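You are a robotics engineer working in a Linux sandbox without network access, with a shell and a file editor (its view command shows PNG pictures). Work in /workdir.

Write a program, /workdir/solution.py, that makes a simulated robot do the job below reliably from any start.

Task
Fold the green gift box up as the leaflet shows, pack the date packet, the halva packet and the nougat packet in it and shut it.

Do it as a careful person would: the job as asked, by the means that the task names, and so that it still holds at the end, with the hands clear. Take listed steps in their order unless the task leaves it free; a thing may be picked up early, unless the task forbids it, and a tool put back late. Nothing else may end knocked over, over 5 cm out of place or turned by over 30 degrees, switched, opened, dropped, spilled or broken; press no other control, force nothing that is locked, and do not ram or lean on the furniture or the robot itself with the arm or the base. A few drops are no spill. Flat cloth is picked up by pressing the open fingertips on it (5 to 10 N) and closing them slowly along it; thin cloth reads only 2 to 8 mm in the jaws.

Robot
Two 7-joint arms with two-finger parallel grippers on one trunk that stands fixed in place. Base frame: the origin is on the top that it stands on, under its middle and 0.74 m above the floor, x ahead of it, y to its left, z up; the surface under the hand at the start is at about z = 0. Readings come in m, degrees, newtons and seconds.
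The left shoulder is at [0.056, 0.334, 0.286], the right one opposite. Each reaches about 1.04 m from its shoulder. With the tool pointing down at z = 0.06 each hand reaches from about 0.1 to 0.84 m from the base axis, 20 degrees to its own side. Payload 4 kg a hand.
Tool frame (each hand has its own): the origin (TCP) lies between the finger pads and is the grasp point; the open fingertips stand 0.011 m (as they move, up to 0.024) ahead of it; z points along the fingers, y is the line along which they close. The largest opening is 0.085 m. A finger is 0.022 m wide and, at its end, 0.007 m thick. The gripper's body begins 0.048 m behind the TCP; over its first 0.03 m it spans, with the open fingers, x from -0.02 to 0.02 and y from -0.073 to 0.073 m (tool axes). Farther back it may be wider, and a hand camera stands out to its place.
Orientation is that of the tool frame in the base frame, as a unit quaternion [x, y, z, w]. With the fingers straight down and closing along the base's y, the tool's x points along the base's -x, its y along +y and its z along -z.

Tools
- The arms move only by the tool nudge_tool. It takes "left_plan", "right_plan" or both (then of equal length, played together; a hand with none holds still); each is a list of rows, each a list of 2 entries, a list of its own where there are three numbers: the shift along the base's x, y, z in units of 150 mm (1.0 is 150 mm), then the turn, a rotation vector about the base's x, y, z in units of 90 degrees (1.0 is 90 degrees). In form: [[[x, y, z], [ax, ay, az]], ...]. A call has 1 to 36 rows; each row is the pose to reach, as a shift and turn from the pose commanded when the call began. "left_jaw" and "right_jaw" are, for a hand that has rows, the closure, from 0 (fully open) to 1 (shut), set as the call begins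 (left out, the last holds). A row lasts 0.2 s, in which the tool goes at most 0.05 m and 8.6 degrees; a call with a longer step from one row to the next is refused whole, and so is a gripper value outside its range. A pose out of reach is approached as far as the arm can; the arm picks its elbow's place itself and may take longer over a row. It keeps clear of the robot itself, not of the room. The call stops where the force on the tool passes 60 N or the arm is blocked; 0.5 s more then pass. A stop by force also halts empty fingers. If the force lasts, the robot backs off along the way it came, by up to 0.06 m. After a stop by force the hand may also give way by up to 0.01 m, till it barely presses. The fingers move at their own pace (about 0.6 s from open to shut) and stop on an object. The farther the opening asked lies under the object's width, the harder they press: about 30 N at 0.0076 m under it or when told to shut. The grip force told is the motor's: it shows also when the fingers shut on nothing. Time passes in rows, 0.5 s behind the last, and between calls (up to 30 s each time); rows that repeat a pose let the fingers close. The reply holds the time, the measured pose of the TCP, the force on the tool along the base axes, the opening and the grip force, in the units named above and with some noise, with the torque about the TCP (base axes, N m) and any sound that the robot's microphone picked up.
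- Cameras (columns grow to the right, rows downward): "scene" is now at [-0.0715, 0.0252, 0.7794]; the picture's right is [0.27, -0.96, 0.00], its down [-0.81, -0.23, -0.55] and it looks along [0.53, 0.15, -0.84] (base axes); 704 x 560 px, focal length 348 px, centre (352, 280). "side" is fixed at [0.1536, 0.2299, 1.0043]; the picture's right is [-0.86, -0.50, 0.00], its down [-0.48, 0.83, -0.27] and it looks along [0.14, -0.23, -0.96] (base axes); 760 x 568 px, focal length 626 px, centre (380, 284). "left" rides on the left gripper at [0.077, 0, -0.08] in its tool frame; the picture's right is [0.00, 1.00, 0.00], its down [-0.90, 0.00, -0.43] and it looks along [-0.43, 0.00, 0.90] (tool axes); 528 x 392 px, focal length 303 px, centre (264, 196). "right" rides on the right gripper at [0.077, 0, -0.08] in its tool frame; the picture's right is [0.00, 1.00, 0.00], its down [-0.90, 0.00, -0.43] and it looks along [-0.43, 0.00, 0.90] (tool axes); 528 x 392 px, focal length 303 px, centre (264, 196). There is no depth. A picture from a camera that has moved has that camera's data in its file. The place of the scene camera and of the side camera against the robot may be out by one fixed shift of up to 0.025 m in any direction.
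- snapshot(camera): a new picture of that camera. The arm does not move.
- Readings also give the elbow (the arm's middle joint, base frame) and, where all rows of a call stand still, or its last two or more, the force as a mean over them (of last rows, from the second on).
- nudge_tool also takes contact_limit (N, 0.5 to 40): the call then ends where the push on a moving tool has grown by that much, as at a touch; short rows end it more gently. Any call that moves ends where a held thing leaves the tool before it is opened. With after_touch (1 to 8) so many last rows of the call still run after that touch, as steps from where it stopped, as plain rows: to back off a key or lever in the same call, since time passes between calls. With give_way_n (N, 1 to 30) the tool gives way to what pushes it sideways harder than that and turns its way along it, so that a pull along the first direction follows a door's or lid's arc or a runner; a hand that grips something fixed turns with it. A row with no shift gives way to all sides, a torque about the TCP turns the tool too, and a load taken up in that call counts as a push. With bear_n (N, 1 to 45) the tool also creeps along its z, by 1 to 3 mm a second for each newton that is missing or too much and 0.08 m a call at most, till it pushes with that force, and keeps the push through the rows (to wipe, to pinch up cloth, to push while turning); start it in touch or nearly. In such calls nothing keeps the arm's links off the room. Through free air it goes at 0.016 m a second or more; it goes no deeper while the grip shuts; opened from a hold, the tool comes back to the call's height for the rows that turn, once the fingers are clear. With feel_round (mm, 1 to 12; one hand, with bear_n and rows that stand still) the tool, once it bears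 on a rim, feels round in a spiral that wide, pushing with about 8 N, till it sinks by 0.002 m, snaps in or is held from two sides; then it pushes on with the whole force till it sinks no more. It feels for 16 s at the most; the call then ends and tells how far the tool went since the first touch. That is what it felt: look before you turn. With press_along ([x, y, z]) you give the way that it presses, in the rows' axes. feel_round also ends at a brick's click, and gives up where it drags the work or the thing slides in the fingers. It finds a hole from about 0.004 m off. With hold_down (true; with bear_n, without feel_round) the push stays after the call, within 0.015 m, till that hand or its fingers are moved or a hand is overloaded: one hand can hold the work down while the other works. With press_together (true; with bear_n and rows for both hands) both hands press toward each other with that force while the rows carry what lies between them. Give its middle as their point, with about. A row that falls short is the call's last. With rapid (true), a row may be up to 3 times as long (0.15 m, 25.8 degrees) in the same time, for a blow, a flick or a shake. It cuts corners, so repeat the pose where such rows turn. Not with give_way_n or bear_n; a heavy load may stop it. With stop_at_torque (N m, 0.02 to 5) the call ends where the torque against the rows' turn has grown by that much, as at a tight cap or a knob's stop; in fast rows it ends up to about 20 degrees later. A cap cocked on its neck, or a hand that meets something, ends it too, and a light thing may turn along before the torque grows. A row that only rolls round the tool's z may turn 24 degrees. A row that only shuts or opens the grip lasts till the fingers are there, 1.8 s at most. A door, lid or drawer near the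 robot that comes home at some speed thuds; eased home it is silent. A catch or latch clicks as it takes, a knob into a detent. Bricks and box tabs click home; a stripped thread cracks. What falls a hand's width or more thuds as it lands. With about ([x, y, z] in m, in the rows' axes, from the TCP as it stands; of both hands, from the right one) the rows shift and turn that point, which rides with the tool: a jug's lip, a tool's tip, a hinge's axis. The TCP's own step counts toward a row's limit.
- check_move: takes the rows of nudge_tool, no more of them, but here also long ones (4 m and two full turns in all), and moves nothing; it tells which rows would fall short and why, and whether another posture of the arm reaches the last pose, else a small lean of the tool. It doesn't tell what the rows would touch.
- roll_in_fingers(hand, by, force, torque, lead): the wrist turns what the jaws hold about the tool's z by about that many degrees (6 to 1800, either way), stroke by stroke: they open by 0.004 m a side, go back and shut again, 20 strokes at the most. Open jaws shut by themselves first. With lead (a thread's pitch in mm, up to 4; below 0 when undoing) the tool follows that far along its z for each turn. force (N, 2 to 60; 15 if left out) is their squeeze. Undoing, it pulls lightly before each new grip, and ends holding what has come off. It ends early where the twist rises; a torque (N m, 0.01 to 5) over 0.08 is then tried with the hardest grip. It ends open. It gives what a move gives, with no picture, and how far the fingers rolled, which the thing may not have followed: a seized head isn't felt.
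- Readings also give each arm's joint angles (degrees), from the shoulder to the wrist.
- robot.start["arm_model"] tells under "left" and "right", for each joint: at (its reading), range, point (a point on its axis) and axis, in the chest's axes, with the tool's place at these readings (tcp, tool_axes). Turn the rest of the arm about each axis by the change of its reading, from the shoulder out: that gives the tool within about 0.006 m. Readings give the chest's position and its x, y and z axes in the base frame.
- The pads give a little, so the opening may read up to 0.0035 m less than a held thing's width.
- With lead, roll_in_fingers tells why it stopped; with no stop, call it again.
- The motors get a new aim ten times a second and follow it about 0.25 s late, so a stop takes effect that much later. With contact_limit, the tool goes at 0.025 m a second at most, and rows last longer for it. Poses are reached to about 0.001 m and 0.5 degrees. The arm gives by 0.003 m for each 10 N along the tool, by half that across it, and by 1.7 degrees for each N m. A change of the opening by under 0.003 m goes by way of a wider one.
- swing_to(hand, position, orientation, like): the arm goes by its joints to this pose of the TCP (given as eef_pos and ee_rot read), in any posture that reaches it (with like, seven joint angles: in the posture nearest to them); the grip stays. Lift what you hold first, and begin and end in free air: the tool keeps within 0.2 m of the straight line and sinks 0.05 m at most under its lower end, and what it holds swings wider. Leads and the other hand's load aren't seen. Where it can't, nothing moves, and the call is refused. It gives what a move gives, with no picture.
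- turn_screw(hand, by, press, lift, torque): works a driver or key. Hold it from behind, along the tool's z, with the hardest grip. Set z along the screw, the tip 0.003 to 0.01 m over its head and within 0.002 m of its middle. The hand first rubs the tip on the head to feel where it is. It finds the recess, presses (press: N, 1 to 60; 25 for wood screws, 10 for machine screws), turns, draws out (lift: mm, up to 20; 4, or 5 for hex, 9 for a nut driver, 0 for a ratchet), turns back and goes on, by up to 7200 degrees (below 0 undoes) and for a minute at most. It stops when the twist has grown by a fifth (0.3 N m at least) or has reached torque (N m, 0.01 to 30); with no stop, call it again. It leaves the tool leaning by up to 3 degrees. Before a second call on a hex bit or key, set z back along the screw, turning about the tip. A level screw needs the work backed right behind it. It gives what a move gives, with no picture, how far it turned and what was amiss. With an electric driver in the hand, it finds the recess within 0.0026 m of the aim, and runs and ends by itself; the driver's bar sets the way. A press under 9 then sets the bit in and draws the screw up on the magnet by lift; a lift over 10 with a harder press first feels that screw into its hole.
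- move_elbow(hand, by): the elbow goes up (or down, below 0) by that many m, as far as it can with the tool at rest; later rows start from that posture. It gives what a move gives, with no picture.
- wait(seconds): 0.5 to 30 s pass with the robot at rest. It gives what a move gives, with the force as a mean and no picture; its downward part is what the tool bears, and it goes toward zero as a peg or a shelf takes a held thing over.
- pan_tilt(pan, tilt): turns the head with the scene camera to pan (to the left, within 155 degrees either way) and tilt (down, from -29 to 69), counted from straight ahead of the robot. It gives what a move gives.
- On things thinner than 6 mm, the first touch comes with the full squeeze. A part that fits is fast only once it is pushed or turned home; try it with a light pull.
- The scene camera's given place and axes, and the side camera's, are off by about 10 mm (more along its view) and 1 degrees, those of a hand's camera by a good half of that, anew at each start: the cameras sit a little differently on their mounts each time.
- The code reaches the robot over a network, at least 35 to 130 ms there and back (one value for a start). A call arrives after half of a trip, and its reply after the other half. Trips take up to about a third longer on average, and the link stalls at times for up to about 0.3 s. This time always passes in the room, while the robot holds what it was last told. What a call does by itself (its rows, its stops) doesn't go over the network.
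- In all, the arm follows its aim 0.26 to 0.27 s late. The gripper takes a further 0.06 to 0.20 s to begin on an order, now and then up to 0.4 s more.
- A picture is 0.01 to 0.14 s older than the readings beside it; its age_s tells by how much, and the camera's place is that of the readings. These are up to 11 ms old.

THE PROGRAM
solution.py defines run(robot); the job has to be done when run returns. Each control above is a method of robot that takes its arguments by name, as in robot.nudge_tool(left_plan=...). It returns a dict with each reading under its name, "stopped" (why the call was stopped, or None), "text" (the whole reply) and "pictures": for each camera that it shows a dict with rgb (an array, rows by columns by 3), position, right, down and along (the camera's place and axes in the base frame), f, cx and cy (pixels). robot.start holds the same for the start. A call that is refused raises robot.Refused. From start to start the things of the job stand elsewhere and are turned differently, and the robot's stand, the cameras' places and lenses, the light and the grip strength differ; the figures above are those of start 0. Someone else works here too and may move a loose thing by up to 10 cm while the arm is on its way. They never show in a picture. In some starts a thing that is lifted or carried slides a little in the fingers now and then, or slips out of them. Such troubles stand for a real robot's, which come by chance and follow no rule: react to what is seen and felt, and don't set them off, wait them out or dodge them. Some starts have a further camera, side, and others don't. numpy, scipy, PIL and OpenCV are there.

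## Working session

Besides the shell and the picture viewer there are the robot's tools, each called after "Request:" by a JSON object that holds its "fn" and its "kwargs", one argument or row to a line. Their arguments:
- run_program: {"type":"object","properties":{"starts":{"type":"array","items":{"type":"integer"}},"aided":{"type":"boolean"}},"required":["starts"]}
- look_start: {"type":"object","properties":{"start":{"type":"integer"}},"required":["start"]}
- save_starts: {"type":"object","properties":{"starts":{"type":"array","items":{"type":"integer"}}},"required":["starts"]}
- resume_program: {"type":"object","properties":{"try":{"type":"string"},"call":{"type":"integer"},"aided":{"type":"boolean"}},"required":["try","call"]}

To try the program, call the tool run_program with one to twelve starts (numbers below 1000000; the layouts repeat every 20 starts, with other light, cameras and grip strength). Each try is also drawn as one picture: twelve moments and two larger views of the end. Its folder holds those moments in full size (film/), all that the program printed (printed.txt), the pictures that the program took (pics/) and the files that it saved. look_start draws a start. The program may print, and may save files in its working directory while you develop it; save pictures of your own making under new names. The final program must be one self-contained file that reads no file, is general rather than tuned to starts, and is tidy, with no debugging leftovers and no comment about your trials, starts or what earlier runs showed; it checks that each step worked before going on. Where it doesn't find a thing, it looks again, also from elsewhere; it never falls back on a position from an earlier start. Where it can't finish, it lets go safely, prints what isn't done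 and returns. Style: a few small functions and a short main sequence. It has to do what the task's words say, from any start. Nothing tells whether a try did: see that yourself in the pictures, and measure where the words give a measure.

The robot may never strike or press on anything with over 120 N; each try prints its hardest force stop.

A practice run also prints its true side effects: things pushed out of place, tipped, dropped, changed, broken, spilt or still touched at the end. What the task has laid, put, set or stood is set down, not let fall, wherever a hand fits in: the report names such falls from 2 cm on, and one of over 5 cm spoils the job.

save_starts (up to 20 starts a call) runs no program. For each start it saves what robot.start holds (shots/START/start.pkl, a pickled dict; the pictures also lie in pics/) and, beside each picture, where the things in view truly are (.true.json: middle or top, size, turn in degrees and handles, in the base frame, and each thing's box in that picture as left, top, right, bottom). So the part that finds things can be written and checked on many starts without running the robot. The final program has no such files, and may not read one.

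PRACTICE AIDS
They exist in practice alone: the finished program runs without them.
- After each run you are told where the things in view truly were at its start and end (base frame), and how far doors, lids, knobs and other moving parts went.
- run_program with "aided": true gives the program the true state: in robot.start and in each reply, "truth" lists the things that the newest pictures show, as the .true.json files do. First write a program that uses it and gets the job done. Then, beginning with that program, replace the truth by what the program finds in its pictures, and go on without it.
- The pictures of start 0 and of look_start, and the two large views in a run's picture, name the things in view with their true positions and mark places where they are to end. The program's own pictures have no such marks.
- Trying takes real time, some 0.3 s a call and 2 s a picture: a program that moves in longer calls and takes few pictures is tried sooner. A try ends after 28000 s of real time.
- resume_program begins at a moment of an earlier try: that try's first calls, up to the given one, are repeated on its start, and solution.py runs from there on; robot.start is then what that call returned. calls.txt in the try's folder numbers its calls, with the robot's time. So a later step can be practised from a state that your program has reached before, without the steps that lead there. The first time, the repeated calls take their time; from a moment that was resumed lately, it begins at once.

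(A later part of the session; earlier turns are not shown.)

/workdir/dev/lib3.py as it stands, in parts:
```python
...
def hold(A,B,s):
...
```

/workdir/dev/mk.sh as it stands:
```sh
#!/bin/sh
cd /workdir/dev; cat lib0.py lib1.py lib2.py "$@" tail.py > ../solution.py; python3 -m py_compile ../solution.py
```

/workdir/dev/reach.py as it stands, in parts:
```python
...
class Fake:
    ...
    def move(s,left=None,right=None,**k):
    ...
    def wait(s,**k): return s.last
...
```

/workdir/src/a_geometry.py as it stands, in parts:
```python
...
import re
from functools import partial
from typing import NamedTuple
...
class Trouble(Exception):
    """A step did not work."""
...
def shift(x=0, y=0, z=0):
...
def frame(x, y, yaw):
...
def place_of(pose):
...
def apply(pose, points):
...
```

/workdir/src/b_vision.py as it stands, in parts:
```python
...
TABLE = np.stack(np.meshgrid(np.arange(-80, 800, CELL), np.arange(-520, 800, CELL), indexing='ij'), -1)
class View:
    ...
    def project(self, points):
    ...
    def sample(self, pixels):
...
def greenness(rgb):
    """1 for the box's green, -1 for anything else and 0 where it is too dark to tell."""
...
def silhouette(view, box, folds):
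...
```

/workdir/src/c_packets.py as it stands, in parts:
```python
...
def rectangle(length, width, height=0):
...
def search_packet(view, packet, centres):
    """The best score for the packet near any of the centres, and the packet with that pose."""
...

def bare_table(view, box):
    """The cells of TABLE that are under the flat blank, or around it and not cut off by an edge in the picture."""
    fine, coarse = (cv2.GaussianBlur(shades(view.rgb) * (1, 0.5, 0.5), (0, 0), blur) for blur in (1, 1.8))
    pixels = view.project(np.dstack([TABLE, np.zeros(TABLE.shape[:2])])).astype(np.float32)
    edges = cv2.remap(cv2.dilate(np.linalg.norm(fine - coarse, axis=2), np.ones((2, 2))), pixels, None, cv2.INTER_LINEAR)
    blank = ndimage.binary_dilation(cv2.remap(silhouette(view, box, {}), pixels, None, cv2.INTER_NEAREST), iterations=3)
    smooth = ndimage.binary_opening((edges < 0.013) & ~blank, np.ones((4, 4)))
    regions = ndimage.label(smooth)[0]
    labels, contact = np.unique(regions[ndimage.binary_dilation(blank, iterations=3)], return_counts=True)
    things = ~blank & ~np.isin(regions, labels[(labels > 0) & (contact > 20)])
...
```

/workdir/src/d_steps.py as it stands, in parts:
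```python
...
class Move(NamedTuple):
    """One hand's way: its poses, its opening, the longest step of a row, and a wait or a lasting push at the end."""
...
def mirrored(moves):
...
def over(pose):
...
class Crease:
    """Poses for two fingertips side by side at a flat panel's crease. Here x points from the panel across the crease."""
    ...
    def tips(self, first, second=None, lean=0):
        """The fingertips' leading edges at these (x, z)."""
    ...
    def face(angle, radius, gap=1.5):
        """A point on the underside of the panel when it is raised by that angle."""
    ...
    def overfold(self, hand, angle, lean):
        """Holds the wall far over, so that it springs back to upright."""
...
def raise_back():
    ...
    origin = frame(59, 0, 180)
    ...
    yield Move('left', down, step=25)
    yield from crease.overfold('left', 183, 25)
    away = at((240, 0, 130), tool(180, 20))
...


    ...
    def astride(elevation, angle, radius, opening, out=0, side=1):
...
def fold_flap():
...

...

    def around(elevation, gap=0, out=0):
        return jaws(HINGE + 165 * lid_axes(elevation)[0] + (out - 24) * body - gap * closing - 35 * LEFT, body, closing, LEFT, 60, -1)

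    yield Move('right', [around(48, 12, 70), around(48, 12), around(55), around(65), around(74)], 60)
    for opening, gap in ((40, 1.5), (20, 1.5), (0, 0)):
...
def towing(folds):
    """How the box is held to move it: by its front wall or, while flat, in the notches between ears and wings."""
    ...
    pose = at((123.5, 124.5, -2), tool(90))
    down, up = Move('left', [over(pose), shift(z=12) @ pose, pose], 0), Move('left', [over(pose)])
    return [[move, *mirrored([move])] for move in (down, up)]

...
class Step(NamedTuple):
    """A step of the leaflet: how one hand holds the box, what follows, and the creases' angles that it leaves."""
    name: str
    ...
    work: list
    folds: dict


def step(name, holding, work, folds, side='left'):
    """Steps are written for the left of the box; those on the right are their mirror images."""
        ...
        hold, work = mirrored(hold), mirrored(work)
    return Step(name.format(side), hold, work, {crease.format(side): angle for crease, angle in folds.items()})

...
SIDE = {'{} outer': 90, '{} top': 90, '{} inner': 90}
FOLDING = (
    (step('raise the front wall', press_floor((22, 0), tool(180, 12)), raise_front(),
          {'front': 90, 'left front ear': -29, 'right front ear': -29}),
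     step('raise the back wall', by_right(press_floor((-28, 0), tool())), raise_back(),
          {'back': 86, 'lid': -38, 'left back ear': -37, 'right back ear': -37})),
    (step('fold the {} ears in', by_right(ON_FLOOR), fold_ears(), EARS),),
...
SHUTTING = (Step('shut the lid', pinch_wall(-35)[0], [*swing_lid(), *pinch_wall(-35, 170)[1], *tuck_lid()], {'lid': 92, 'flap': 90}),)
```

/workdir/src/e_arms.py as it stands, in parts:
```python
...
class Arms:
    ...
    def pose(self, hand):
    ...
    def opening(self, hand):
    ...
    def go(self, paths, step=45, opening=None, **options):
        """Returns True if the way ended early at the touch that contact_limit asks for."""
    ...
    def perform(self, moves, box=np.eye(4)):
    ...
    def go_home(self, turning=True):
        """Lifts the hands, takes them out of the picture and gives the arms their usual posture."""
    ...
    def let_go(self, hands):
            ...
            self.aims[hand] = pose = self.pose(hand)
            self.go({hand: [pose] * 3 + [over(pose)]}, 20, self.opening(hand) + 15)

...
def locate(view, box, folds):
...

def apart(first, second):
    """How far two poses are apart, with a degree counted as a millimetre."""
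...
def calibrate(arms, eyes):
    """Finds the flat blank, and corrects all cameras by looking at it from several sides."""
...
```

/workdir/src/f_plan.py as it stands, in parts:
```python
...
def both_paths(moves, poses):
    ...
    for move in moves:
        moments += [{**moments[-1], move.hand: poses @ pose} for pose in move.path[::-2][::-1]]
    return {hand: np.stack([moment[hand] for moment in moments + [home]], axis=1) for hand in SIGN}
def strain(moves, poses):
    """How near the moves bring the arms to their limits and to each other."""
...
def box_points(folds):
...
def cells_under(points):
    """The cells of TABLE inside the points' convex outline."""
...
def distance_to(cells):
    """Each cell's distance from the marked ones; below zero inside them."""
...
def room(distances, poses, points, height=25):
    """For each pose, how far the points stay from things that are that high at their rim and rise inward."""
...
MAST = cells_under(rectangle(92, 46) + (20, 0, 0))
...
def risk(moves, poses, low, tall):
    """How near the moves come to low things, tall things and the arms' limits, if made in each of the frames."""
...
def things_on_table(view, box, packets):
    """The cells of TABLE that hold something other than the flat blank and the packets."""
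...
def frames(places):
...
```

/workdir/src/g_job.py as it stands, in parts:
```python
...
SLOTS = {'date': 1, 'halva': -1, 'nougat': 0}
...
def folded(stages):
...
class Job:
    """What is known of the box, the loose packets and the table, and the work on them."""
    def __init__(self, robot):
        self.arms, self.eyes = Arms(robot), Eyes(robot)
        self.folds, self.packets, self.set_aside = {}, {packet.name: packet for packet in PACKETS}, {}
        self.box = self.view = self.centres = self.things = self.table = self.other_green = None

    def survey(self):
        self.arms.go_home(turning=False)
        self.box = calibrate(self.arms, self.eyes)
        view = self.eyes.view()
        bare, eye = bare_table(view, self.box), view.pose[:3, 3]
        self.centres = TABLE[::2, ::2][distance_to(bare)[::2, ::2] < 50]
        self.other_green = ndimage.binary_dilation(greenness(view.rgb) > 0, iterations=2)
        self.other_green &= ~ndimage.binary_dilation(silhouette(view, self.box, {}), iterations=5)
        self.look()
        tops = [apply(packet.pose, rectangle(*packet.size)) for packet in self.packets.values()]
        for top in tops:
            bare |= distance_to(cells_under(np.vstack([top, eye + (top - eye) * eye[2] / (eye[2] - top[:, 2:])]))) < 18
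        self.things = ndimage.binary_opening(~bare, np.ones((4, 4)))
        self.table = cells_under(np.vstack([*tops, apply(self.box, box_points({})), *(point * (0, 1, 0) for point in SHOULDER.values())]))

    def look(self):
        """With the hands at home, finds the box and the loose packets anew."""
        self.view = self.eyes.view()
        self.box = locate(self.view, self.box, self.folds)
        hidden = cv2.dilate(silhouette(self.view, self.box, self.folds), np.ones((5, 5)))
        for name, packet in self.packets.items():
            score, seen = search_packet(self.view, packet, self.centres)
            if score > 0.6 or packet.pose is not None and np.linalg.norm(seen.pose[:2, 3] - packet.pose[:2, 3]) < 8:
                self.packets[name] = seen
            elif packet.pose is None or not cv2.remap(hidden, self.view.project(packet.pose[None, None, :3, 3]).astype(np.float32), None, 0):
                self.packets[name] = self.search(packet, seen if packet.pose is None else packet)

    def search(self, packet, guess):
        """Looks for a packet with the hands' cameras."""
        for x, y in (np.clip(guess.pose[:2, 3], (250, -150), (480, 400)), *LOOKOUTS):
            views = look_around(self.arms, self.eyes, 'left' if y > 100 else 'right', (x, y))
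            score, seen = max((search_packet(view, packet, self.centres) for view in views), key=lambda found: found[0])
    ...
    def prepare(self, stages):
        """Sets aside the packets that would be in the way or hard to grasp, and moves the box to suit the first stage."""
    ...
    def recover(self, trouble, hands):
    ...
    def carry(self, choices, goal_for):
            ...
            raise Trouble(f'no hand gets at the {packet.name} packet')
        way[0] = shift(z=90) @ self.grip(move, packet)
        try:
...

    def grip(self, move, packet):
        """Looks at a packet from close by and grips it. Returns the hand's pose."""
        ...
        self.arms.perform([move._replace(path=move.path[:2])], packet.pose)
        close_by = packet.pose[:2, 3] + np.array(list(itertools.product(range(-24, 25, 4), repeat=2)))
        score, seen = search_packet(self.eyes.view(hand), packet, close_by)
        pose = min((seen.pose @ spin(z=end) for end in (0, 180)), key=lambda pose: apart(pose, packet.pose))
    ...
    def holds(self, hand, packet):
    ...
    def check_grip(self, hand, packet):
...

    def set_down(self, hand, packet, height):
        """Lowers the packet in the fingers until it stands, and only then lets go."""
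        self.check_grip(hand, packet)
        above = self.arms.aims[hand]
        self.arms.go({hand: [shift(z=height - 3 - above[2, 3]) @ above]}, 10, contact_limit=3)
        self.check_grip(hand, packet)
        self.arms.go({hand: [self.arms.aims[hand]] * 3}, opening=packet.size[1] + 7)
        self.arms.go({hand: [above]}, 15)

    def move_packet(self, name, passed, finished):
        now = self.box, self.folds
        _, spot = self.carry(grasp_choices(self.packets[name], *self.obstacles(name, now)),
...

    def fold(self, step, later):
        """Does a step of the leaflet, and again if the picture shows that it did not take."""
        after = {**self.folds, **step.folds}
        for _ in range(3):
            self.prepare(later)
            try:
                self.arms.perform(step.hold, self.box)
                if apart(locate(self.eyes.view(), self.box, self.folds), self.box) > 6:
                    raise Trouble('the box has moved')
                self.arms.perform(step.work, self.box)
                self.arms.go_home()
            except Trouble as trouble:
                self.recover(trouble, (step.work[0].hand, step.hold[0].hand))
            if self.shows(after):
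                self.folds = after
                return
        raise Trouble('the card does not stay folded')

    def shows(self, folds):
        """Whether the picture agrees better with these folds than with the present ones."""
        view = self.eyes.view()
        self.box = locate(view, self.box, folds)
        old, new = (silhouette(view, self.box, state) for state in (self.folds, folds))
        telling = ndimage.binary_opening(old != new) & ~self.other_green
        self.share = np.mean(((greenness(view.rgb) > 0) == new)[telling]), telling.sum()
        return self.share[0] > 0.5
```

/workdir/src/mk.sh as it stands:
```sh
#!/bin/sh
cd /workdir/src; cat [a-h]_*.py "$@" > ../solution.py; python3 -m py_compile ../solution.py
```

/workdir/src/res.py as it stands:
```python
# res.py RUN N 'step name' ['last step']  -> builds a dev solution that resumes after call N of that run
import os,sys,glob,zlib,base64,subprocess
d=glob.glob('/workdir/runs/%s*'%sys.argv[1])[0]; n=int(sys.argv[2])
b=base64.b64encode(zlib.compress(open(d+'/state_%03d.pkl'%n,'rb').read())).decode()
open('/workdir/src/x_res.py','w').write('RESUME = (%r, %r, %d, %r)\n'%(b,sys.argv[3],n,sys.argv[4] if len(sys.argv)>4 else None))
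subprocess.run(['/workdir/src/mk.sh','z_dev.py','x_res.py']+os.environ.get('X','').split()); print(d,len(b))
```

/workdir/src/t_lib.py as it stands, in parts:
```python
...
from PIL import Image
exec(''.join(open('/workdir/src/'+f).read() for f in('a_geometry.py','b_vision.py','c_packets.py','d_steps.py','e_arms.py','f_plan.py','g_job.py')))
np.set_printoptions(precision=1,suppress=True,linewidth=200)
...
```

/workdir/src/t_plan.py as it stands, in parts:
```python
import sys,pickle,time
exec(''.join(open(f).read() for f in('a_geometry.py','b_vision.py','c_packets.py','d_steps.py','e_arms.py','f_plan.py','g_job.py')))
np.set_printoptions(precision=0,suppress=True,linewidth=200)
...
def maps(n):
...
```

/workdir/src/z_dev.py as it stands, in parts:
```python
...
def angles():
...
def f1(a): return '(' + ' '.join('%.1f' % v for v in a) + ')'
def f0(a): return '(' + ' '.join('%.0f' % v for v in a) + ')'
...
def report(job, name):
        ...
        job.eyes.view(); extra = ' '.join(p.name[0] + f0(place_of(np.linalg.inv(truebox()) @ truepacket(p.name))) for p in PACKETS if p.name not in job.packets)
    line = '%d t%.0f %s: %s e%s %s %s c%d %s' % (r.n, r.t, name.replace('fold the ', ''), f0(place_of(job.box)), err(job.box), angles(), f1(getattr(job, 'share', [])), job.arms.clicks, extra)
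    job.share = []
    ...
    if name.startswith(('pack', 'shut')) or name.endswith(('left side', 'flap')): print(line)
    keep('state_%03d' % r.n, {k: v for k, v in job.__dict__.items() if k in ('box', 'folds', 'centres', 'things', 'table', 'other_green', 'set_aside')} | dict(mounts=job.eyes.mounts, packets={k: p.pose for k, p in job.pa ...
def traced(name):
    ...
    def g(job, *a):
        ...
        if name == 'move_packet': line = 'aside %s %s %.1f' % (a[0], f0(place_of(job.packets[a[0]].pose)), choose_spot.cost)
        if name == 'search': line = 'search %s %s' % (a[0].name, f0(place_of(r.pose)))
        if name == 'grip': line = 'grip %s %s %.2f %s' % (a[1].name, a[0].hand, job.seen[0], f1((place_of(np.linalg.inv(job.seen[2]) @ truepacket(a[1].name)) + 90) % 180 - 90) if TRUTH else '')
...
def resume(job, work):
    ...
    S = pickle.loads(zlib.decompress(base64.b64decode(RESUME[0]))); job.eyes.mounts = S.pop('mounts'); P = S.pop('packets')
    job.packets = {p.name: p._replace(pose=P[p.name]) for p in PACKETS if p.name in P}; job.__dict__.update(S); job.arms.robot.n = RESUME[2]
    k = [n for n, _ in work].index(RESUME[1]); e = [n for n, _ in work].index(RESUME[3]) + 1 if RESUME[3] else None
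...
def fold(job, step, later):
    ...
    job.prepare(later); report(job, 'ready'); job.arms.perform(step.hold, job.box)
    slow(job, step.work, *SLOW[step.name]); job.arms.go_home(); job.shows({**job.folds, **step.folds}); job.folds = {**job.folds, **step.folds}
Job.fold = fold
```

```bash
cd /workdir/src; python3 - <<'E'
s=open('g_job.py').read()
a=s.index('    def survey'); b=s.index('    def search(self')
s=s[:a]+'''    def survey(self):
        self.arms.go_home(turning=False)
        self.box = calibrate(self.arms, self.eyes)
        view = self.eyes.view()
        self.centres = TABLE[::2, ::2][distance_to(bare_table(view, self.box))[::2, ::2] < 50]
        self.other_green = ndimage.binary_dilation(greenness(view.rgb) > 0, iterations=2)
        self.other_green &= ~ndimage.binary_dilation(silhouette(view, self.box, {}), iterations=5)
        self.find_packets(view)
        self.things = things_on_table(view, self.box, self.packets.values())
        outlines = [apply(packet.pose, rectangle(*packet.size)) for packet in self.packets.values()]
        self.table = cells_under(np.vstack([*outlines, apply(self.box, box_points({})), *COLUMNS]))

    def look(self):
        """With the hands at home, finds the box and the loose packets anew."""
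        view = self.eyes.view()
        self.box = locate(view, self.box, self.shape)
        self.find_packets(view)

    def find_packets(self, view):
        hidden = cv2.dilate(silhouette(view, self.box, self.shape), np.ones((9, 9)))
        for name, packet in self.packets.items():
            score, seen = search_packet(view, packet, self.centres)
            if score > 0.6:
                self.packets[name] = seen
            elif packet.pose is None:
                self.packets[name] = self.search(seen)
            elif not cv2.remap(hidden, view.project(packet.pose[None, None, :3, 3]).astype(np.float32), None, 0):
                score, seen = search_packet(view, packet, around(packet.pose, 8))
                self.packets[name] = seen if score > 0.3 else self.search(packet)

'''+s[b:]
s=s.replace("def search(self, packet, guess):","def search(self, packet):").replace("np.clip(guess.pose[:2, 3]","np.clip(packet.pose[:2, 3]")
s=s.replace("self.folds, self.packets, self.set_aside = {}, {packet","self.folds, self.shape, self.packets, self.set_aside = {}, {}, {packet").replace("self.box = self.view = self.centres","self.box = self.centres")
s=s.replace("""        close_by = packet.pose[:2, 3] + np.array(list(itertools.product(range(-24, 25, 4), repeat=2)))
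        score, seen = search_packet(self.eyes.view(hand), packet, close_by)""","""        score, seen = search_packet(self.eyes.view(hand), packet, around(packet.pose, 24))""")
a=s.index('    def fold(self')
s=s[:a]+'''    def fold(self, step, later):
        """Does a step of the leaflet, and again if the picture or the tabs' silence shows that it did not take."""
        clicks = self.arms.clicks + step.clicks
        for tries_left in (2, 1, 0):
            self.prepare(later)
            try:
                self.arms.perform(step.hold, self.box)
                if apart(locate(self.eyes.view(), self.box, self.shape), self.box) > 6:
                    raise Trouble('the box has moved')
                self.arms.perform(step.work, self.box)
                self.arms.go_home()
            except Trouble as trouble:
                self.recover(trouble, (step.work[0].hand, step.hold[0].hand))
            if self.shows(step) and (self.arms.clicks >= clicks or not tries_left):
                self.folds = self.shape
                return
        raise Trouble('the card does not stay folded')

    def shows(self, step):
        """Whether the picture agrees better with the step done than with it half done or not begun."""
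        view = self.eyes.view()
        shapes = [{**self.folds, **{crease: np.interp(part, (0, 1), (self.folds.get(crease, 0), angle)) for crease, angle in step.folds.items()}}
                  for part in (1, 0.5, 0)]
        fits = [compare(view, self.box, shape, self.other_green) for shape in shapes]
        best = np.argmin([wrong for wrong, _, _ in fits])
        self.shape, (wrong, area, self.box) = shapes[best], fits[best]
        self.share = [fit[0] for fit in fits] + [area]
        return best == 0 and wrong < 0.17 * area
'''
open('g_job.py','w').write(s)
s=open('e_arms.py').read()
s=s.replace('''def apart(first''','''def compare(view, box, folds, ignored):
    """How many pixels disagree with the box so folded, how many it covers, and where it then lies."""
    try:
        box = locate(view, box, folds)
    except Trouble:
        return np.inf, 0, box
    green, covered = greenness(view.rgb), silhouette(view, box, folds) > 0
    return ndimage.binary_opening(np.where(covered, green < 0, green > 0) & ~ignored).sum(), covered.sum(), box


def apart(first''')
s=s.replace('''            self.go({hand: [pose] * 3 + [over(pose)]}, 20, self.opening(hand) + 15)''','''            with suppress(Trouble):
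                self.go({hand: [pose] * 3 + [over(pose)]}, 20, self.opening(hand) + 15)''')
open('e_arms.py','w').write(s)
s=open('a_geometry.py').read()
s=s.replace("from functools import partial","from contextlib import suppress\nfrom functools import partial")
open('a_geometry.py','w').write(s)
s=open('c_packets.py').read()
s=s.replace('''def bare_table''','''def around(pose, reach):
    return pose[:2, 3] + np.array(list(itertools.product(range(-reach, reach + 1, 4), repeat=2)))


def bare_table''')
open('c_packets.py','w').write(s)
s=open('d_steps.py').read()
s=s.replace('''    """A step of the leaflet: how one hand holds the box, what follows, and the creases' angles that it leaves."""''','''    """A step of the leaflet: how one hand holds the box, what follows, the creases' angles after it and its tabs' clicks."""''')
s=s.replace("    folds: dict\n","    folds: dict\n    clicks: int = 0\n")
s=s.replace("for crease, angle in folds.items()})","for crease, angle in folds.items()}, 2 * (folds is SIDE))")
s=s.replace("    def around(elevation, gap=0, out=0):","    def astride(elevation, gap=0, out=0):").replace("[around(48, 12, 70), around(48, 12), around(55), around(65), around(74)]","[astride(48, 12, 70), astride(48, 12), astride(55), astride(65), astride(74)]")
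open('d_steps.py','w').write(s)
s=open('z_dev.py').read()
s=s.replace("('box', 'folds', 'centres'","('box', 'folds', 'shape', 'centres'").replace("f1(getattr(job, 'share', []))","f0(getattr(job, 'share', []))")
s=s.replace("job.__dict__.update(S);","job.__dict__.update({'shape': S['folds'], **S});")
s=s.replace("job.shows({**job.folds, **step.folds}); job.folds = {**job.folds, **step.folds}","job.shows(step); job.folds = job.shape = {**job.folds, **step.folds}")
s=s.replace("'search %s %s' % (a[0].name","'search %s %s' % (a[0].name")
open('z_dev.py','w').write(s)
E
cat > x3.py <<'E'
_work = FOLDING[0][1].work
_k = [i for i, m in enumerate(_work) if m.wait][0]
def fold(job, step, later):
    job.prepare(later); A = job.arms; A.perform(step.hold, job.box); A.perform(_work[:_k], job.box)
    c = Crease(frame(59, 0, 180), 0, 85, 0)
    A.perform([Move('left', [c.tips(c.face(a, 45), lean=25) for a in (110, 130)], step=15)], job.box)
    for a in (145, 155, 162, 168, 174, 180):
        A.perform([Move('left', [c.tips(c.face(a, 45), lean=25)], step=15)], job.box); job.eyes.view('left' if a != 174 else 'scene')
        print(a, f0(A.reply['left_ft_force']), f0(A.reply['right_ft_force']), f0(apply(np.linalg.inv(job.box) @ A.pose('left'), (0, 0, 11))), angles())
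        if a == 174: break
    A.robot.wait(seconds=10); A.perform(_work[_k + 1:], job.box); A.go_home(); print(job.shows(step))
Job.fold = fold
E
X=x3.py python3 res.py 042_start0 54 'raise the back wall' 'raise the back wall'; sed -i 's/if name.startswith((.pack., .shut.)) or name.endswith((.left side., .flap.)): print(line)/if RESUME or name.startswith("shut") or name.endswith(("left side", "flap", "nougat packet")): print(line)/' z_dev.py;  X=x3.py python3 res.py 042_start0 54 'raise the back wall' 'raise the back wall'
```

```text
/workdir/runs/042_start0 29160
/workdir/runs/042_start0 29160
```

Request:
{"fn": "resume_program", "kwargs": {
  "try": "042_start0",
  "call": 54,
  "aided": true
}}

```text
start 0: the program ran to its end; ended at 239 s after 34 calls; force stops 0; side effects: none; picture: runs/043_start0/film.png
truly, at the start (base frame, m): green gift box middle [0.296, 0.107, 0.002], turned -93.0 degrees; date packet middle [0.484, 0.315, 0.011], turned 0.0 degrees; green gift box inside top [0.3, 0.107, 0.003], turned -93.0 degrees; halva packet middle [0.55, -0.092, 0.01], turned -25.0 degrees; nougat packet middle [0.166, -0.127, 0.01], turned -169.0 degrees; brass thumb nut middle [0.495, -0.205, 0.007], turned 0.0 degrees; green gift box right lid wing middle [0.466, -0.01, 0.002], turned to 0.0 degrees (shut 90.0, open 0.0); tea glass middle [0.42, -0.28, 0.038], turned 0.0 degrees; green gift box right back ear middle [0.376, -0.018, 0.002], turned to 0.0 degrees (shut 90.0, open 0.0); wooden handle bar middle [0.335, -0.2, 0.007], turned 0.0 degrees; tea glass middle [0.5, -0.285, 0.038], turned 0.0 degrees; green gift box right inner wall middle [0.286, -0.084, 0.002], turned to 0.0 degrees (shut 90.0, open 0.0); green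 gift box right wall top middle [0.287, -0.053, 0.002], turned to 0.0 degrees (shut 90.0, open 0.0); green gift box left lid wing middle [0.477, 0.206, 0.002], turned to 0.0 degrees (shut 90.0, open 0.0); green gift box right outer wall middle [0.289, -0.02, 0.002], turned to -0.0 degrees (shut 90.0, open 0.0); green gift box left back ear middle [0.388, 0.223, 0.002], turned to 0.0 degrees (shut 90.0, open 0.0)
truly, at the end (base frame, m): green gift box middle [0.292, 0.103, 0.002], turned -91.0 degrees; date packet middle [0.484, 0.315, 0.011], turned 0.0 degrees; green gift box inside top [0.296, 0.103, 0.003], turned -91.0 degrees; halva packet middle [0.55, -0.092, 0.01], turned -25.0 degrees; nougat packet middle [0.166, -0.127, 0.01], turned -169.0 degrees; tea glass middle [0.42, -0.28, 0.038], turned 0.0 degrees; wooden handle bar middle [0.335, -0.2, 0.007], turned 0.0 degrees; tea glass middle [0.422, -0.36, 0.038], turned 0.0 degrees; tea glass middle [0.5, -0.285, 0.038], turned 0.0 degrees; wooden tea carrier middle [0.29, -0.405, 0.065], turned -90.0 degrees; green gift box right lid wing middle [0.395, -0.007, 0.103], turned to -0.0 degrees (shut 90.0, open 0.0); brass thumb nut middle [0.495, -0.205, 0.007], turned 0.0 degrees; green gift box right inner wall middle [0.29, -0.089, 0.002], turned to -0.0 degrees (shut 90.0, open 0.0); tea glass middle [0.502, -0.365, 0.038], turned 0.0 degrees; tea glass middle [0.42, -0.44, 0.038], turned 0.0 degrees; green gift box right wall top middle [0.29, -0.057, 0.002], turned to -0.0 degrees (shut 90.0, open 0.0)
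truly, parts that move: green gift box right lid wing turns from 90 (shut) to 0 (open) degrees: 0 at the start, 0 to 0 on the way, -0 at the end; green gift box right back ear turns from 90 (shut) to 0 (open) degrees: 0 at the start, -49.9 to 0 on the way, -26 at the end; green gift box right inner wall turns from 90 (shut) to 0 (open) degrees: 0 at the start, 0 to 0 on the way, -0 at the end; green gift box right wall top turns from 90 (shut) to 0 (open) degrees: 0 at the start, 0 to 0 on the way, -0 at the end; green gift box left lid wing turns from 90 (shut) to 0 (open) degrees: 0 at the start, 0 to 0.1 on the way, 0.1 at the end; green gift box right outer wall turns from 90 (shut) to 0 (open) degrees: -0 at the start, -0 to 0.2 on the way, 0.2 at the end; green gift box left back ear turns from 90 (shut) to 0 (open) degrees: 0 at the start, -49.9 to 0.4 on the way, -26 at the end; green gift box left inner wall turns from 90 (shut) to 0 (open) degrees: 0 at the start, 0 to 0 on the way, -0 at the end
145 (9 0 12) (-2 -5 31) (39 -0 30) bw=133 fw=91 l=-49 lfe=-27 rfe=-27
155 (11 2 22) (-4 -7 30) (37 -0 28) bw=137 l=-54 lbe=-4 rbe=-4
162 (11 2 28) (-4 -6 29) (35 -0 25) bw=141 l=-59 lbe=-12 rbe=-12
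168 (12 3 32) (-5 -7 30) (34 -0 22) bw=144 l=-63 lbe=-20 rbe=-20
174 (11 1 36) (-4 -6 30) (32 -0 19) bw=148 l=-68 lbe=-29 rbe=-29
True
88 t239 raise the back wall: (293 103 -1) e(-0.6 0.0 -0.1) bw=85 l=-37 lbe=-26 rbe=-26 (898 2136 3000 16607) c0 
The box is folded, packed and shut.
```

```bash
cd /workdir/src; python3 - <<'E'
s=open('d_steps.py').read()
s=s.replace("crease.overfold('left', 183, 25)","crease.overfold('left', 175, 25)").replace("{'back': 86, 'lid': -38, 'left back ear': -37, 'right back ear': -37}","{'back': 85, 'lid': -37, 'left back ear': -28, 'right back ear': -28}")
open('d_steps.py','w').write(s)
s=open('g_job.py').read()
a=s.index("        way[0] = shift(z=90)"); b=s.index("    def grip(self")
s=s[:a]+'''        way[0], reached = shift(z=90) @ self.grip(move, packet), 0
        try:
            for reached, pose in enumerate(way):
                self.arms.go({hand: [pose]}, 25)
                self.check_grip(hand, packet)
            self.set_down(hand, packet, down[2, 3])
        except Trouble:
            if self.holds(hand, packet):
                self.arms.go({hand: way[reached::-1]}, 25)
                self.set_down(hand, packet, down[2, 3])
            raise
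        return hand, goal

'''+s[b:]
a=s.index("    def set_down"); b=s.index("    def move_packet")
s=s[:a]+'''    def set_down(self, hand, packet, height):
        """Lowers the packet in the fingers until it stands, and only then lets go."""
        above = self.arms.aims[hand]
        self.arms.go({hand: [shift(z=height - 3 - above[2, 3]) @ above]}, 10, contact_limit=3)
        self.check_grip(hand, packet)
        if self.arms.pose(hand)[2, 3] > height + 18:
            raise Trouble(f'something is under the {packet.name} packet')
        self.arms.go({hand: [self.arms.aims[hand]] * 3}, opening=packet.size[1] + 7)
        self.arms.go({hand: [above]}, 15)

'''+s[b:]
s=s.replace('''                self.arms.go_home()
                del self.packets[name]
                return
''','''                self.arms.go_home()
                self.check_slot(name)
                del self.packets[name]
                return
''')
s=s.replace('''    def fold(self, step''','''    def check_slot(self, name):
        view = self.eyes.view()
        self.box = locate(view, self.box, self.shape)
        top = apply(self.box, [(x, 55 * SLOTS[name] + y, 23) for x in range(-10, 31, 2) for y in range(-10, 11, 2)])
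        self.share = [100 * np.mean(greenness(view.sample(view.project(top[None]))) > 0)]
        if np.mean(greenness(view.sample(view.project(top[None]))) > 0) > 0.5:
            raise Trouble(f'the {name} packet does not show in the box')

    def fold(self, step''')
open('g_job.py','w').write(s)
E
./mk.sh z_dev.py; python3 t_plan.py 14 13 9 17 | cut -c1-200
```

```text
14 [325. 358. -26.] | [270 260  18] 5.9 | [345 280 -27] 1.6 | [345 300 -18] 1.2 | [345 260  -9] 1.2 | [345 260   0] 1.1 | [315 160  -9] 4.7 | = 0.2
      awk63 halva right -0.0 -> [ 170.   40. -150.] 0.6 then 0.1
      block nougat right 0.0 -> [  90.  120. -180.] 0.1 then 0.0 10s
13 [352. 124.  33.] | [285 220  18] 1.5 | [375 180 -27] 1.7 | [330 220  -9] 1.3 | [330 200  -9] 1.1 | = 0.0 | [300 160 -18] 1.3 | = 0.0
      awk10 nougat right 0.9 -> [  90.   80. -150.] 0.0 then 0.1 12s
 9 [291. 194.  18.] | [255 180   9] 2.9 | [330 140 -36] 3.7 | [330 200  -9] 1.4 | = 0.0 | [315 200  -9] 1.1 | [300 100   0] 1.4 | = 0.0
      block nougat right 1.4 -> [150. -80. 120.] 0.3 then 0.2 11s
17 [266. 274. -24.] | [270 160  27] 2.2 | [360 240 -27] 3.0 | = 0.9 | [360 200 -18] 1.2 | [330 200  -9] 1.2 | [300 180 -27] 1.3 | [300 160 -18] 1.1
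      block date left -0.2 -> [ 110. -100.   60.] 1.3 then 0.2
      awk2 nougat right 1.5 -> [170. -20. -60.] 0.1 then -0.0 11s
```

```bash
cd /workdir/src; cat > /tmp/v1.py <<'E'
import os; os.chdir('/workdir/src'); exec(open('t_plan.py').read().split("if __name__")[0])
def brk(n,si,box,pl):
    things,table,P,b0=maps(n); box=b0 if box is None else frame(*box); folds=folded(FOLDING[:si]); stage=(FOLDING+(SHUTTING,))[si]
    places=np.array([place_of(box),*pl]); poses,half=frames(places),frames((places+places[0])/2); low,tall=distance_to(things),distance_to(MAST); outline=box_points(folds)
    print(n,si,pl); print(' tow',risk(towing(folds)[0],poses,low,tall).round(1),strain(towing(folds)[0],poses).round(1),'half',room(low,half,outline),'end',room(low,poses,outline))
    np.set_printoptions(precision=1)
    for s in stage: print(' ',s.name,risk(s.hold+s.work,poses,low,tall),strain(s.hold+s.work,poses))
np.set_printoptions(precision=1)
brk(14,0,None,[(270,260,18),(330,260,27),(315,260,27),(330,260,36),(315,260,36)])
brk(14,5,(345,260,0),[(315,160,-9),(330,180,-9),(330,200,-9),(315,180,-18)])
brk(9,0,None,[(255,180,9),(270,180,18),(255,180,18)])
brk(9,1,(255,180,9),[(330,140,-36),(345,140,-36),(360,160,-27)])
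E
python3 /tmp/v1.py
```

```text
14 0 [(270, 260, 18), (330, 260, 27), (315, 260, 27), (330, 260, 36), (315, 260, 36)]
 tow [ 0.   0.3 12.2  9.3 21.7 17.9] [ 0.   0.3 12.2  9.3 21.7 17.9] half [11.1 42.9 13.6 21.1 10.  17.5] end [11.1  5.9 16.6 23.1 34.5 28.6]
  raise the front wall [57.6  1.   0.2  0.1  0.   0. ] [57.6  1.   0.2  0.1  0.   0. ]
  raise the back wall [45.1  1.4  0.6  0.1  0.2  0. ] [37.2  1.4  0.3  0.1  0.2  0. ]
14 5 [(315, 160, -9), (330, 180, -9), (330, 200, -9), (315, 180, -18)]
 tow [0. 0. 0. 0. 0.] [0. 0. 0. 0. 0.] half [142.   88.6  98.6 108.6  94.6] end [142.   30.6  54.6  74.6  40.5]
  fold the right wing [49.5  2.3  7.3 22.8 18. ] [49.5  2.2  7.3 22.4  2.1]
  fold the flap [45.1  1.   4.5  7.5  0. ] [45.1  1.   4.5  7.5  0. ]
9 0 [(255, 180, 9), (270, 180, 18), (255, 180, 18)]
 tow [0. 0. 0. 0.] [0. 0. 0. 0.] half [13.2 15.9 16.9  9.9] end [13.2  5.2  8.3 -8.9]
  raise the front wall [0. 0. 0. 0.] [0. 0. 0. 0.]
  raise the back wall [37.   0.   0.8  0. ] [0. 0. 0. 0.]
9 1 [(330, 140, -36), (345, 140, -36), (360, 160, -27)]
 tow [0. 0. 0. 0.] [0. 0. 0. 0.] half [27.4 24.4 26.1 28.4] end [27.4 15.2 18.8 36.3]
  fold the left ears in [286.2   2.    2.4  11.9] [274.6   2.    0.    1.4]
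```

```bash
cd /workdir/src; python3 - <<'E'
s=open('d_steps.py').read()
s=s.replace("""    down, up = Move('left', [over(pose), shift(z=12) @ pose, pose], 0), Move('left', [over(pose)])
    return [[move, *mirrored([move])] for move in (down, up)]""","""    way = [shift(-40, 80) @ over(pose), shift(z=80) @ pose, shift(z=12) @ pose, pose]
    return [[move, *mirrored([move])] for move in (Move('left', way, 0), Move('left', way[1::-1]))]""")
open('d_steps.py','w').write(s)
s=open('f_plan.py').read()
s=s.replace("for pose in move.path[::-2][::-1]]","for pose in [*move.path[:-1:2], move.path[-1]]]")
open('f_plan.py','w').write(s)
E
./mk.sh z_dev.py; python3 t_plan.py 14 13 | cut -c1-200 & python3 t_plan.py 0 17 | cut -c1-200; wait
```

```text
14 [325. 358. -26.] | [300 260  27] 3.1 | [390 260 -18] 2.7 | [300 300   9] 1.6 | [315 280   0] 1.1 | [315 280   9] 1.1 | [315 160  -9] 4.8 | [315 140 -18] 1.1
      block halva right -0.0 -> [170.  80. -90.] 0.6 then 0.1 12s
13 [352. 124.  33.] | [285 220  18] 1.5 | [375 180 -27] 1.7 | [330 220  -9] 1.3 | [330 200  -9] 1.1 | [330 200   0] 1.1 | [300 160 -18] 1.4 | = 0.0
      awk10 nougat right 0.9 -> [  90.   80. -150.] 0.0 then 0.1 11s
 0 [296. 107.  -3.] | [285 100   0] 1.1 | [375  60 -18] 1.4 | [315 100   0] 1.4 | [345  80  -9] 1.2 | = 0.0 | = 0.0 | [330  60  -9] 1.1 11s
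17 [266. 274. -24.] | [270 160  27] 2.2 | [360 220 -27] 3.4 | [360 240 -18] 1.1 | [360 200 -18] 1.2 | [345 180   0] 1.2 | [315 120  -9] 1.3 | = 0.9
      block date left -0.2 -> [ 110. -100.   60.] 1.3 then 0.2
      awk16 halva right -0.0 -> [ 150.    0. -180.] 2.7 then 0.1
      awk2 nougat right 1.8 -> [ 90. 160. -90.] 7.2 then 0.1 11s
```

```bash
cd /workdir/src; sed -i 's/for pose in \[\*move.path\[:-1:2\], move.path\[-1\]\]\]/for pose in move.path]/' f_plan.py; ./mk.sh z_dev.py; python3 t_plan.py 14 13 | cut -c1-200 & python3 t_plan.py 0 17 | cut -c1-200; wait
```

```text
14 [325. 358. -26.] | [300 260  27] 3.5 | [390 260 -18] 2.7 | [300 300   9] 1.6 | [315 280   0] 1.1 | [315 280   9] 1.1 | [315 160  -9] 4.8 | [315 140 -18] 1.1
      block halva right -0.0 -> [170.  80. -90.] 0.6 then 0.1 10s
13 [352. 124.  33.] | [285 220  18] 1.5 | [375 180 -27] 1.7 | [330 220  -9] 1.3 | [330 200  -9] 1.1 | [330 200   0] 1.1 | [300 160 -18] 1.4 | = 0.0
      awk10 nougat right 0.9 -> [  90.   80. -150.] 0.0 then 0.1 10s
 0 [296. 107.  -3.] | [285 100   0] 1.1 | [375  60 -18] 1.4 | [315 100   0] 1.4 | [345  80  -9] 1.2 | = 0.0 | = 0.0 | [330  60  -9] 1.1 11s
17 [266. 274. -24.] | [270 160  27] 2.2 | [360 220 -27] 3.4 | [360 240 -18] 1.1 | [360 200 -18] 1.2 | [345 180   0] 1.2 | [315 120  -9] 1.3 | = 0.9
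      block date left -0.2 -> [ 110. -100.   60.] 1.3 then 0.2
      awk16 halva right -0.0 -> [ 150.    0. -180.] 2.7 then 0.1
      awk2 nougat right 1.8 -> [ 90. 160. -90.] 7.2 then 0.1 10s
```

Request:
{"fn": "run_program", "kwargs": {
  "starts": [1,3,5,6,7,9,10,13,14,17,18,12],
  "aided": true
}}

```text
start 1: the program ran to its end; ended at 887 s after 365 calls; force stops 0; side effects: none; picture: runs/044_start1/film.png
truly, at the start (base frame, m): green gift box middle [0.323, 0.088, 0.002], turned -105.0 degrees; date packet middle [0.493, 0.333, 0.011], turned -161.0 degrees; green gift box inside top [0.327, 0.087, 0.003], turned -105.0 degrees; halva packet middle [0.557, -0.116, 0.01], turned 10.0 degrees; nougat packet middle [0.146, -0.096, 0.01], turned 105.0 degrees; green gift box right lid wing middle [0.465, -0.062, 0.002], turned to 0.0 degrees (shut 90.0, open 0.0); green gift box right back ear middle [0.376, -0.051, 0.002], turned to 0.0 degrees (shut 90.0, open 0.0); brass thumb nut middle [0.495, -0.205, 0.007], turned 0.0 degrees; green gift box lid middle [0.492, 0.043, 0.002], turned to -0.0 degrees (shut 90.0, open 0.0); tea glass middle [0.42, -0.28, 0.038], turned 0.0 degrees; wooden handle bar middle [0.335, -0.2, 0.007], turned 0.0 degrees; tea glass middle [0.5, -0.285, 0.038], turned 0.0 degrees; green gift box back wall middle [0.408, 0.065, 0.002], turned to -0.0 degrees (shut 90.0, open 0.0); green gift box tuck flap middle [0.572, 0.022, 0.002], turned to -0.0 degrees (shut 90.0, open 0.0); green gift box right outer wall middle [0.29, -0.035, 0.002], turned to -0.0 degrees (shut 90.0, open 0.0); green gift box right wall top middle [0.282, -0.066, 0.002], turned to 0.0 degrees (shut 90.0, open 0.0)
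truly, at the end (base frame, m): green gift box middle [0.358, 0.096, 0.002], turned -106.0 degrees; date packet middle [0.382, 0.15, 0.014], turned 168.0 degrees; green gift box inside top [0.362, 0.095, 0.003], turned -106.0 degrees; halva packet middle [0.349, 0.039, 0.013], turned -17.0 degrees; nougat packet middle [0.366, 0.096, 0.013], turned 164.0 degrees; tea glass middle [0.42, -0.28, 0.038], turned 0.0 degrees; wooden handle bar middle [0.335, -0.2, 0.007], turned 0.0 degrees; tea glass middle [0.422, -0.36, 0.038], turned 0.0 degrees; tea glass middle [0.5, -0.285, 0.038], turned 0.0 degrees; wooden tea carrier middle [0.29, -0.405, 0.065], turned -90.0 degrees; brass thumb nut middle [0.495, -0.205, 0.007], turned 0.0 degrees; tea glass middle [0.502, -0.365, 0.038], turned 0.0 degrees; tea glass middle [0.42, -0.44, 0.038], turned 0.0 degrees; green gift box right lid wing middle [0.342, 0.014, 0.087], turned to 99.4 degrees (shut 90.0, open 0.0); green gift box right wall top middle [0.332, 0.004, 0.06], turned to 82.7 degrees (shut 90.0, open 0.0); green gift box right back ear middle [0.366, -0.005, 0.031], turned to 89.5 degrees (shut 90.0, open 0.0)
truly, parts that move: green gift box right lid wing turns from 90 (shut) to 0 (open) degrees: 0 at the start, -0.2 to 166.9 on the way, 99.4 at the end; green gift box right back ear turns from 90 (shut) to 0 (open) degrees: 0 at the start, -50.8 to 157.3 on the way, 89.5 at the end; green gift box lid turns from 90 (shut) to 0 (open) degrees: -0 at the start, -72.9 to 80.7 on the way, 48.1 at the end; green gift box back wall turns from 90 (shut) to 0 (open) degrees: -0 at the start, -0 to 152.5 on the way, 86.3 at the end; green gift box tuck flap turns from 90 (shut) to 0 (open) degrees: -0 at the start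, -0 to 116.1 on the way, 66.9 at the end; green gift box right outer wall turns from 90 (shut) to 0 (open) degrees: -0 at the start, -0 to 90.5 on the way, 89.5 at the end; green gift box right wall top turns from 90 (shut) to 0 (open) degrees: 0 at the start, 0 to 86.6 on the way, 82.7 at the end; green gift box right inner wall turns from 90 (shut) to 0 (open) degrees: 0 at the start, 0 to 109.7 on the way, 96.5 at the end
a hand cannot get where it should; trying again
193 t531 left side: (344 102 -9) e(-1.0 -0.5 0.1) liw=86 low=90 lwt=93 (282 1091 1848 11948) c4 
264 t699 flap: (343 106 -10) e(-0.8 -0.4 0.4) l=-33 tf=53 (646 886 942 9817) c4 
  275 grip date left 0.89 (1.3 -1.0 0.0)
  301 grip halva right 0.83 (1.3 -1.2 0.0)
  326 grip nougat right 0.89 (0.6 0.4 1.0)
344 t842 pack the nougat packet: (347 101 -18) e(-1.7 -0.7 -0.3)  (0) c4 d(7 60 -179) h(7 -57 -1) n(8 2 -179)
365 t887 shut the lid: (359 97 -16) e(-0.6 -0.7 -0.5) fw=84 l=48 liw=90 lwt=90 tf=67 (480 1655 4752 4915) c4 
The box is folded, packed and shut.

start 3: the program ran to its end; ended at 683 s after 249 calls; force stops 0; side effects: none; picture: runs/044_start3/film.png
truly, at the start (base frame, m): green gift box middle [0.285, 0.133, 0.002], turned -82.0 degrees; date packet middle [0.495, 0.336, 0.011], turned 30.0 degrees; green gift box inside top [0.289, 0.134, 0.003], turned -82.0 degrees; halva packet middle [0.447, -0.074, 0.01], turned -169.0 degrees; nougat packet middle [0.128, -0.094, 0.01], turned 32.0 degrees; green gift box right back ear middle [0.387, 0.025, 0.002], turned to 0.0 degrees (shut 90.0, open 0.0); green gift box right lid wing middle [0.474, 0.049, 0.002], turned to 0.0 degrees (shut 90.0, open 0.0); brass thumb nut middle [0.495, -0.205, 0.007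], turned 0.0 degrees; green gift box right inner wall middle [0.311, -0.057, 0.002], turned to 0.0 degrees (shut 90.0, open 0.0); green gift box right wall top middle [0.307, -0.025, 0.002], turned to 0.0 degrees (shut 90.0, open 0.0); tea glass middle [0.42, -0.28, 0.038], turned 0.0 degrees; wooden handle bar middle [0.335, -0.2, 0.007], turned 0.0 degrees; green gift box right outer wall middle [0.302, 0.007, 0.002], turned to -0.0 degrees (shut 90.0, open 0.0); green gift box left lid wing middle [0.445, 0.264, 0.002], turned to 0.0 degrees (shut 90.0, open 0.0); tea glass middle [0.5, -0.285, 0.038], turned 0.0 degrees; box leaflet middle [0.7, 0.107, 0.143], turned -91.0 degrees
truly, at the end (base frame, m): green gift box middle [0.389, 0.099, 0.002], turned -90.0 degrees; date packet middle [0.51, 0.321, 0.011], turned 120.0 degrees; green gift box inside top [0.393, 0.099, 0.003], turned -90.0 degrees; halva packet middle [0.168, -0.159, 0.01], turned 0.0 degrees; nougat packet middle [0.128, -0.094, 0.01], turned 32.0 degrees; tea glass middle [0.42, -0.28, 0.038], turned 0.0 degrees; wooden handle bar middle [0.335, -0.2, 0.007], turned 0.0 degrees; tea glass middle [0.422, -0.36, 0.038], turned 0.0 degrees; tea glass middle [0.5, -0.285, 0.038], turned 0.0 degrees; wooden tea carrier middle [0.29, -0.405, 0.065], turned -90.0 degrees; brass thumb nut middle [0.495, -0.205, 0.007], turned 0.0 degrees; green gift box right wall top middle [0.389, -0.043, 0.043], turned to 42.4 degrees (shut 90.0, open 0.0); tea glass middle [0.502, -0.365, 0.038], turned 0.0 degrees; tea glass middle [0.42, -0.44, 0.038], turned 0.0 degrees; green gift box right inner wall middle [0.389, -0.02, 0.063], turned to 61.8 degrees (shut 90.0, open 0.0); green gift box right lid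 wing middle [0.492, -0.009, 0.102], turned to -0.0 degrees (shut 90.0, open 0.0)
truly, parts that move: green gift box right back ear turns from 90 (shut) to 0 (open) degrees: 0 at the start, -54.8 to 158.6 on the way, 84.8 at the end; green gift box right lid wing turns from 90 (shut) to 0 (open) degrees: 0 at the start, 0 to 0 on the way, -0 at the end; green gift box right inner wall turns from 90 (shut) to 0 (open) degrees: 0 at the start, 0 to 111.2 on the way, 61.8 at the end; green gift box right wall top turns from 90 (shut) to 0 (open) degrees: 0 at the start, 0 to 75.5 on the way, 42.4 at the end; green gift box right outer wall turns from 90 (shut) to 0 (open) degrees: -0 at the start, -0 to 90.5 on the way, 41.4 at the end; green gift box left lid wing turns from 90 (shut) to 0 (open) degrees: 0 at the start, 0 to 0 on the way, -0 at the end; green gift box left inner wall turns from 90 (shut) to 0 (open) degrees: 0 at the start, 0 to 0 on the way, -0 at the end; green gift box left back ear turns from 90 (shut) to 0 (open) degrees: 0 at the start, -54.8 to 157.6 on the way, 89.6 at the end
  26 grip date left 0.91 (1.0 -1.2 -1.0)
  25 aside date (510 320 120) 0.2
  46 grip halva left 0.83 (1.1 0.3 0.0)
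  43 aside halva (170 -160 -180) 0.6
a hand cannot get where it should; trying again
Stopped: the card does not stay folded. Not done: fold the right side, fold the left side, fold the left wing, fold the right wing, fold the flap, pack the date packet, pack the halva packet, pack the nougat packet, shut the lid.

start 5: the program ran to its end; ended at 606 s after 220 calls; force stops 0; side effects: none; picture: runs/044_start5/film.png
truly, at the start (base frame, m): green gift box middle [0.334, 0.067, 0.002], turned -81.0 degrees; date packet middle [0.571, 0.318, 0.011], turned -78.0 degrees; green gift box inside top [0.338, 0.068, 0.003], turned -81.0 degrees; halva packet middle [0.543, -0.116, 0.01], turned 134.0 degrees; nougat packet middle [0.171, -0.059, 0.01], turned 75.0 degrees; green gift box right lid wing middle [0.524, -0.013, 0.002], turned to 0.0 degrees (shut 90.0, open 0.0); brass thumb nut middle [0.495, -0.205, 0.007], turned 0.0 degrees; green gift box right back ear middle [0.438, -0.039, 0.002], turned to 0.0 degrees (shut 90.0, open 0.0); tea glass middle [0.5, -0.285, 0.038], turned 0.0 degrees; green gift box right inner wall middle [0.363, -0.122, 0.002], turned to 0.0 degrees (shut 90.0, open 0.0); box leaflet middle [0.717, 0.12, 0.143], turned -90.0 degrees; green gift box right wall top middle [0.358, -0.091, 0.002], turned to 0.0 degrees (shut 90.0, open 0.0); tea glass middle [0.42, -0.28, 0.038], turned 0.0 degrees; green gift box right outer wall middle [0.353, -0.059, 0.002], turned to -0.0 degrees (shut 90.0, open 0.0); green gift box lid middle [0.506, 0.094, 0.002], turned to -0.0 degrees (shut 90.0, open 0.0); green gift box tuck flap middle [0.588, 0.106, 0.002], turned to -0.0 degrees (shut 90.0, open 0.0)
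truly, at the end (base frame, m): green gift box middle [0.391, 0.099, 0.002], turned -90.0 degrees; date packet middle [0.571, 0.318, 0.011], turned -78.0 degrees; green gift box inside top [0.395, 0.099, 0.003], turned -90.0 degrees; halva packet middle [0.543, -0.116, 0.01], turned 134.0 degrees; nougat packet middle [0.171, -0.059, 0.01], turned 75.0 degrees; tea glass middle [0.42, -0.28, 0.038], turned 0.0 degrees; wooden handle bar middle [0.335, -0.2, 0.007], turned 0.0 degrees; tea glass middle [0.422, -0.36, 0.038], turned 0.0 degrees; tea glass middle [0.5, -0.285, 0.038], turned 0.0 degrees; wooden tea carrier middle [0.29, -0.405, 0.065], turned -90.0 degrees; brass thumb nut middle [0.495, -0.205, 0.007], turned 0.0 degrees; green gift box right wall top middle [0.39, -0.036, 0.05], turned to 37.6 degrees (shut 90.0, open 0.0); tea glass middle [0.502, -0.365, 0.038], turned 0.0 degrees; tea glass middle [0.42, -0.44, 0.038], turned 0.0 degrees; green gift box right inner wall middle [0.39, -0.01, 0.067], turned to 63.6 degrees (shut 90.0, open 0.0); green gift box right lid wing middle [0.497, -0.009, 0.101], turned to 0.0 degrees (shut 90.0, open 0.0)
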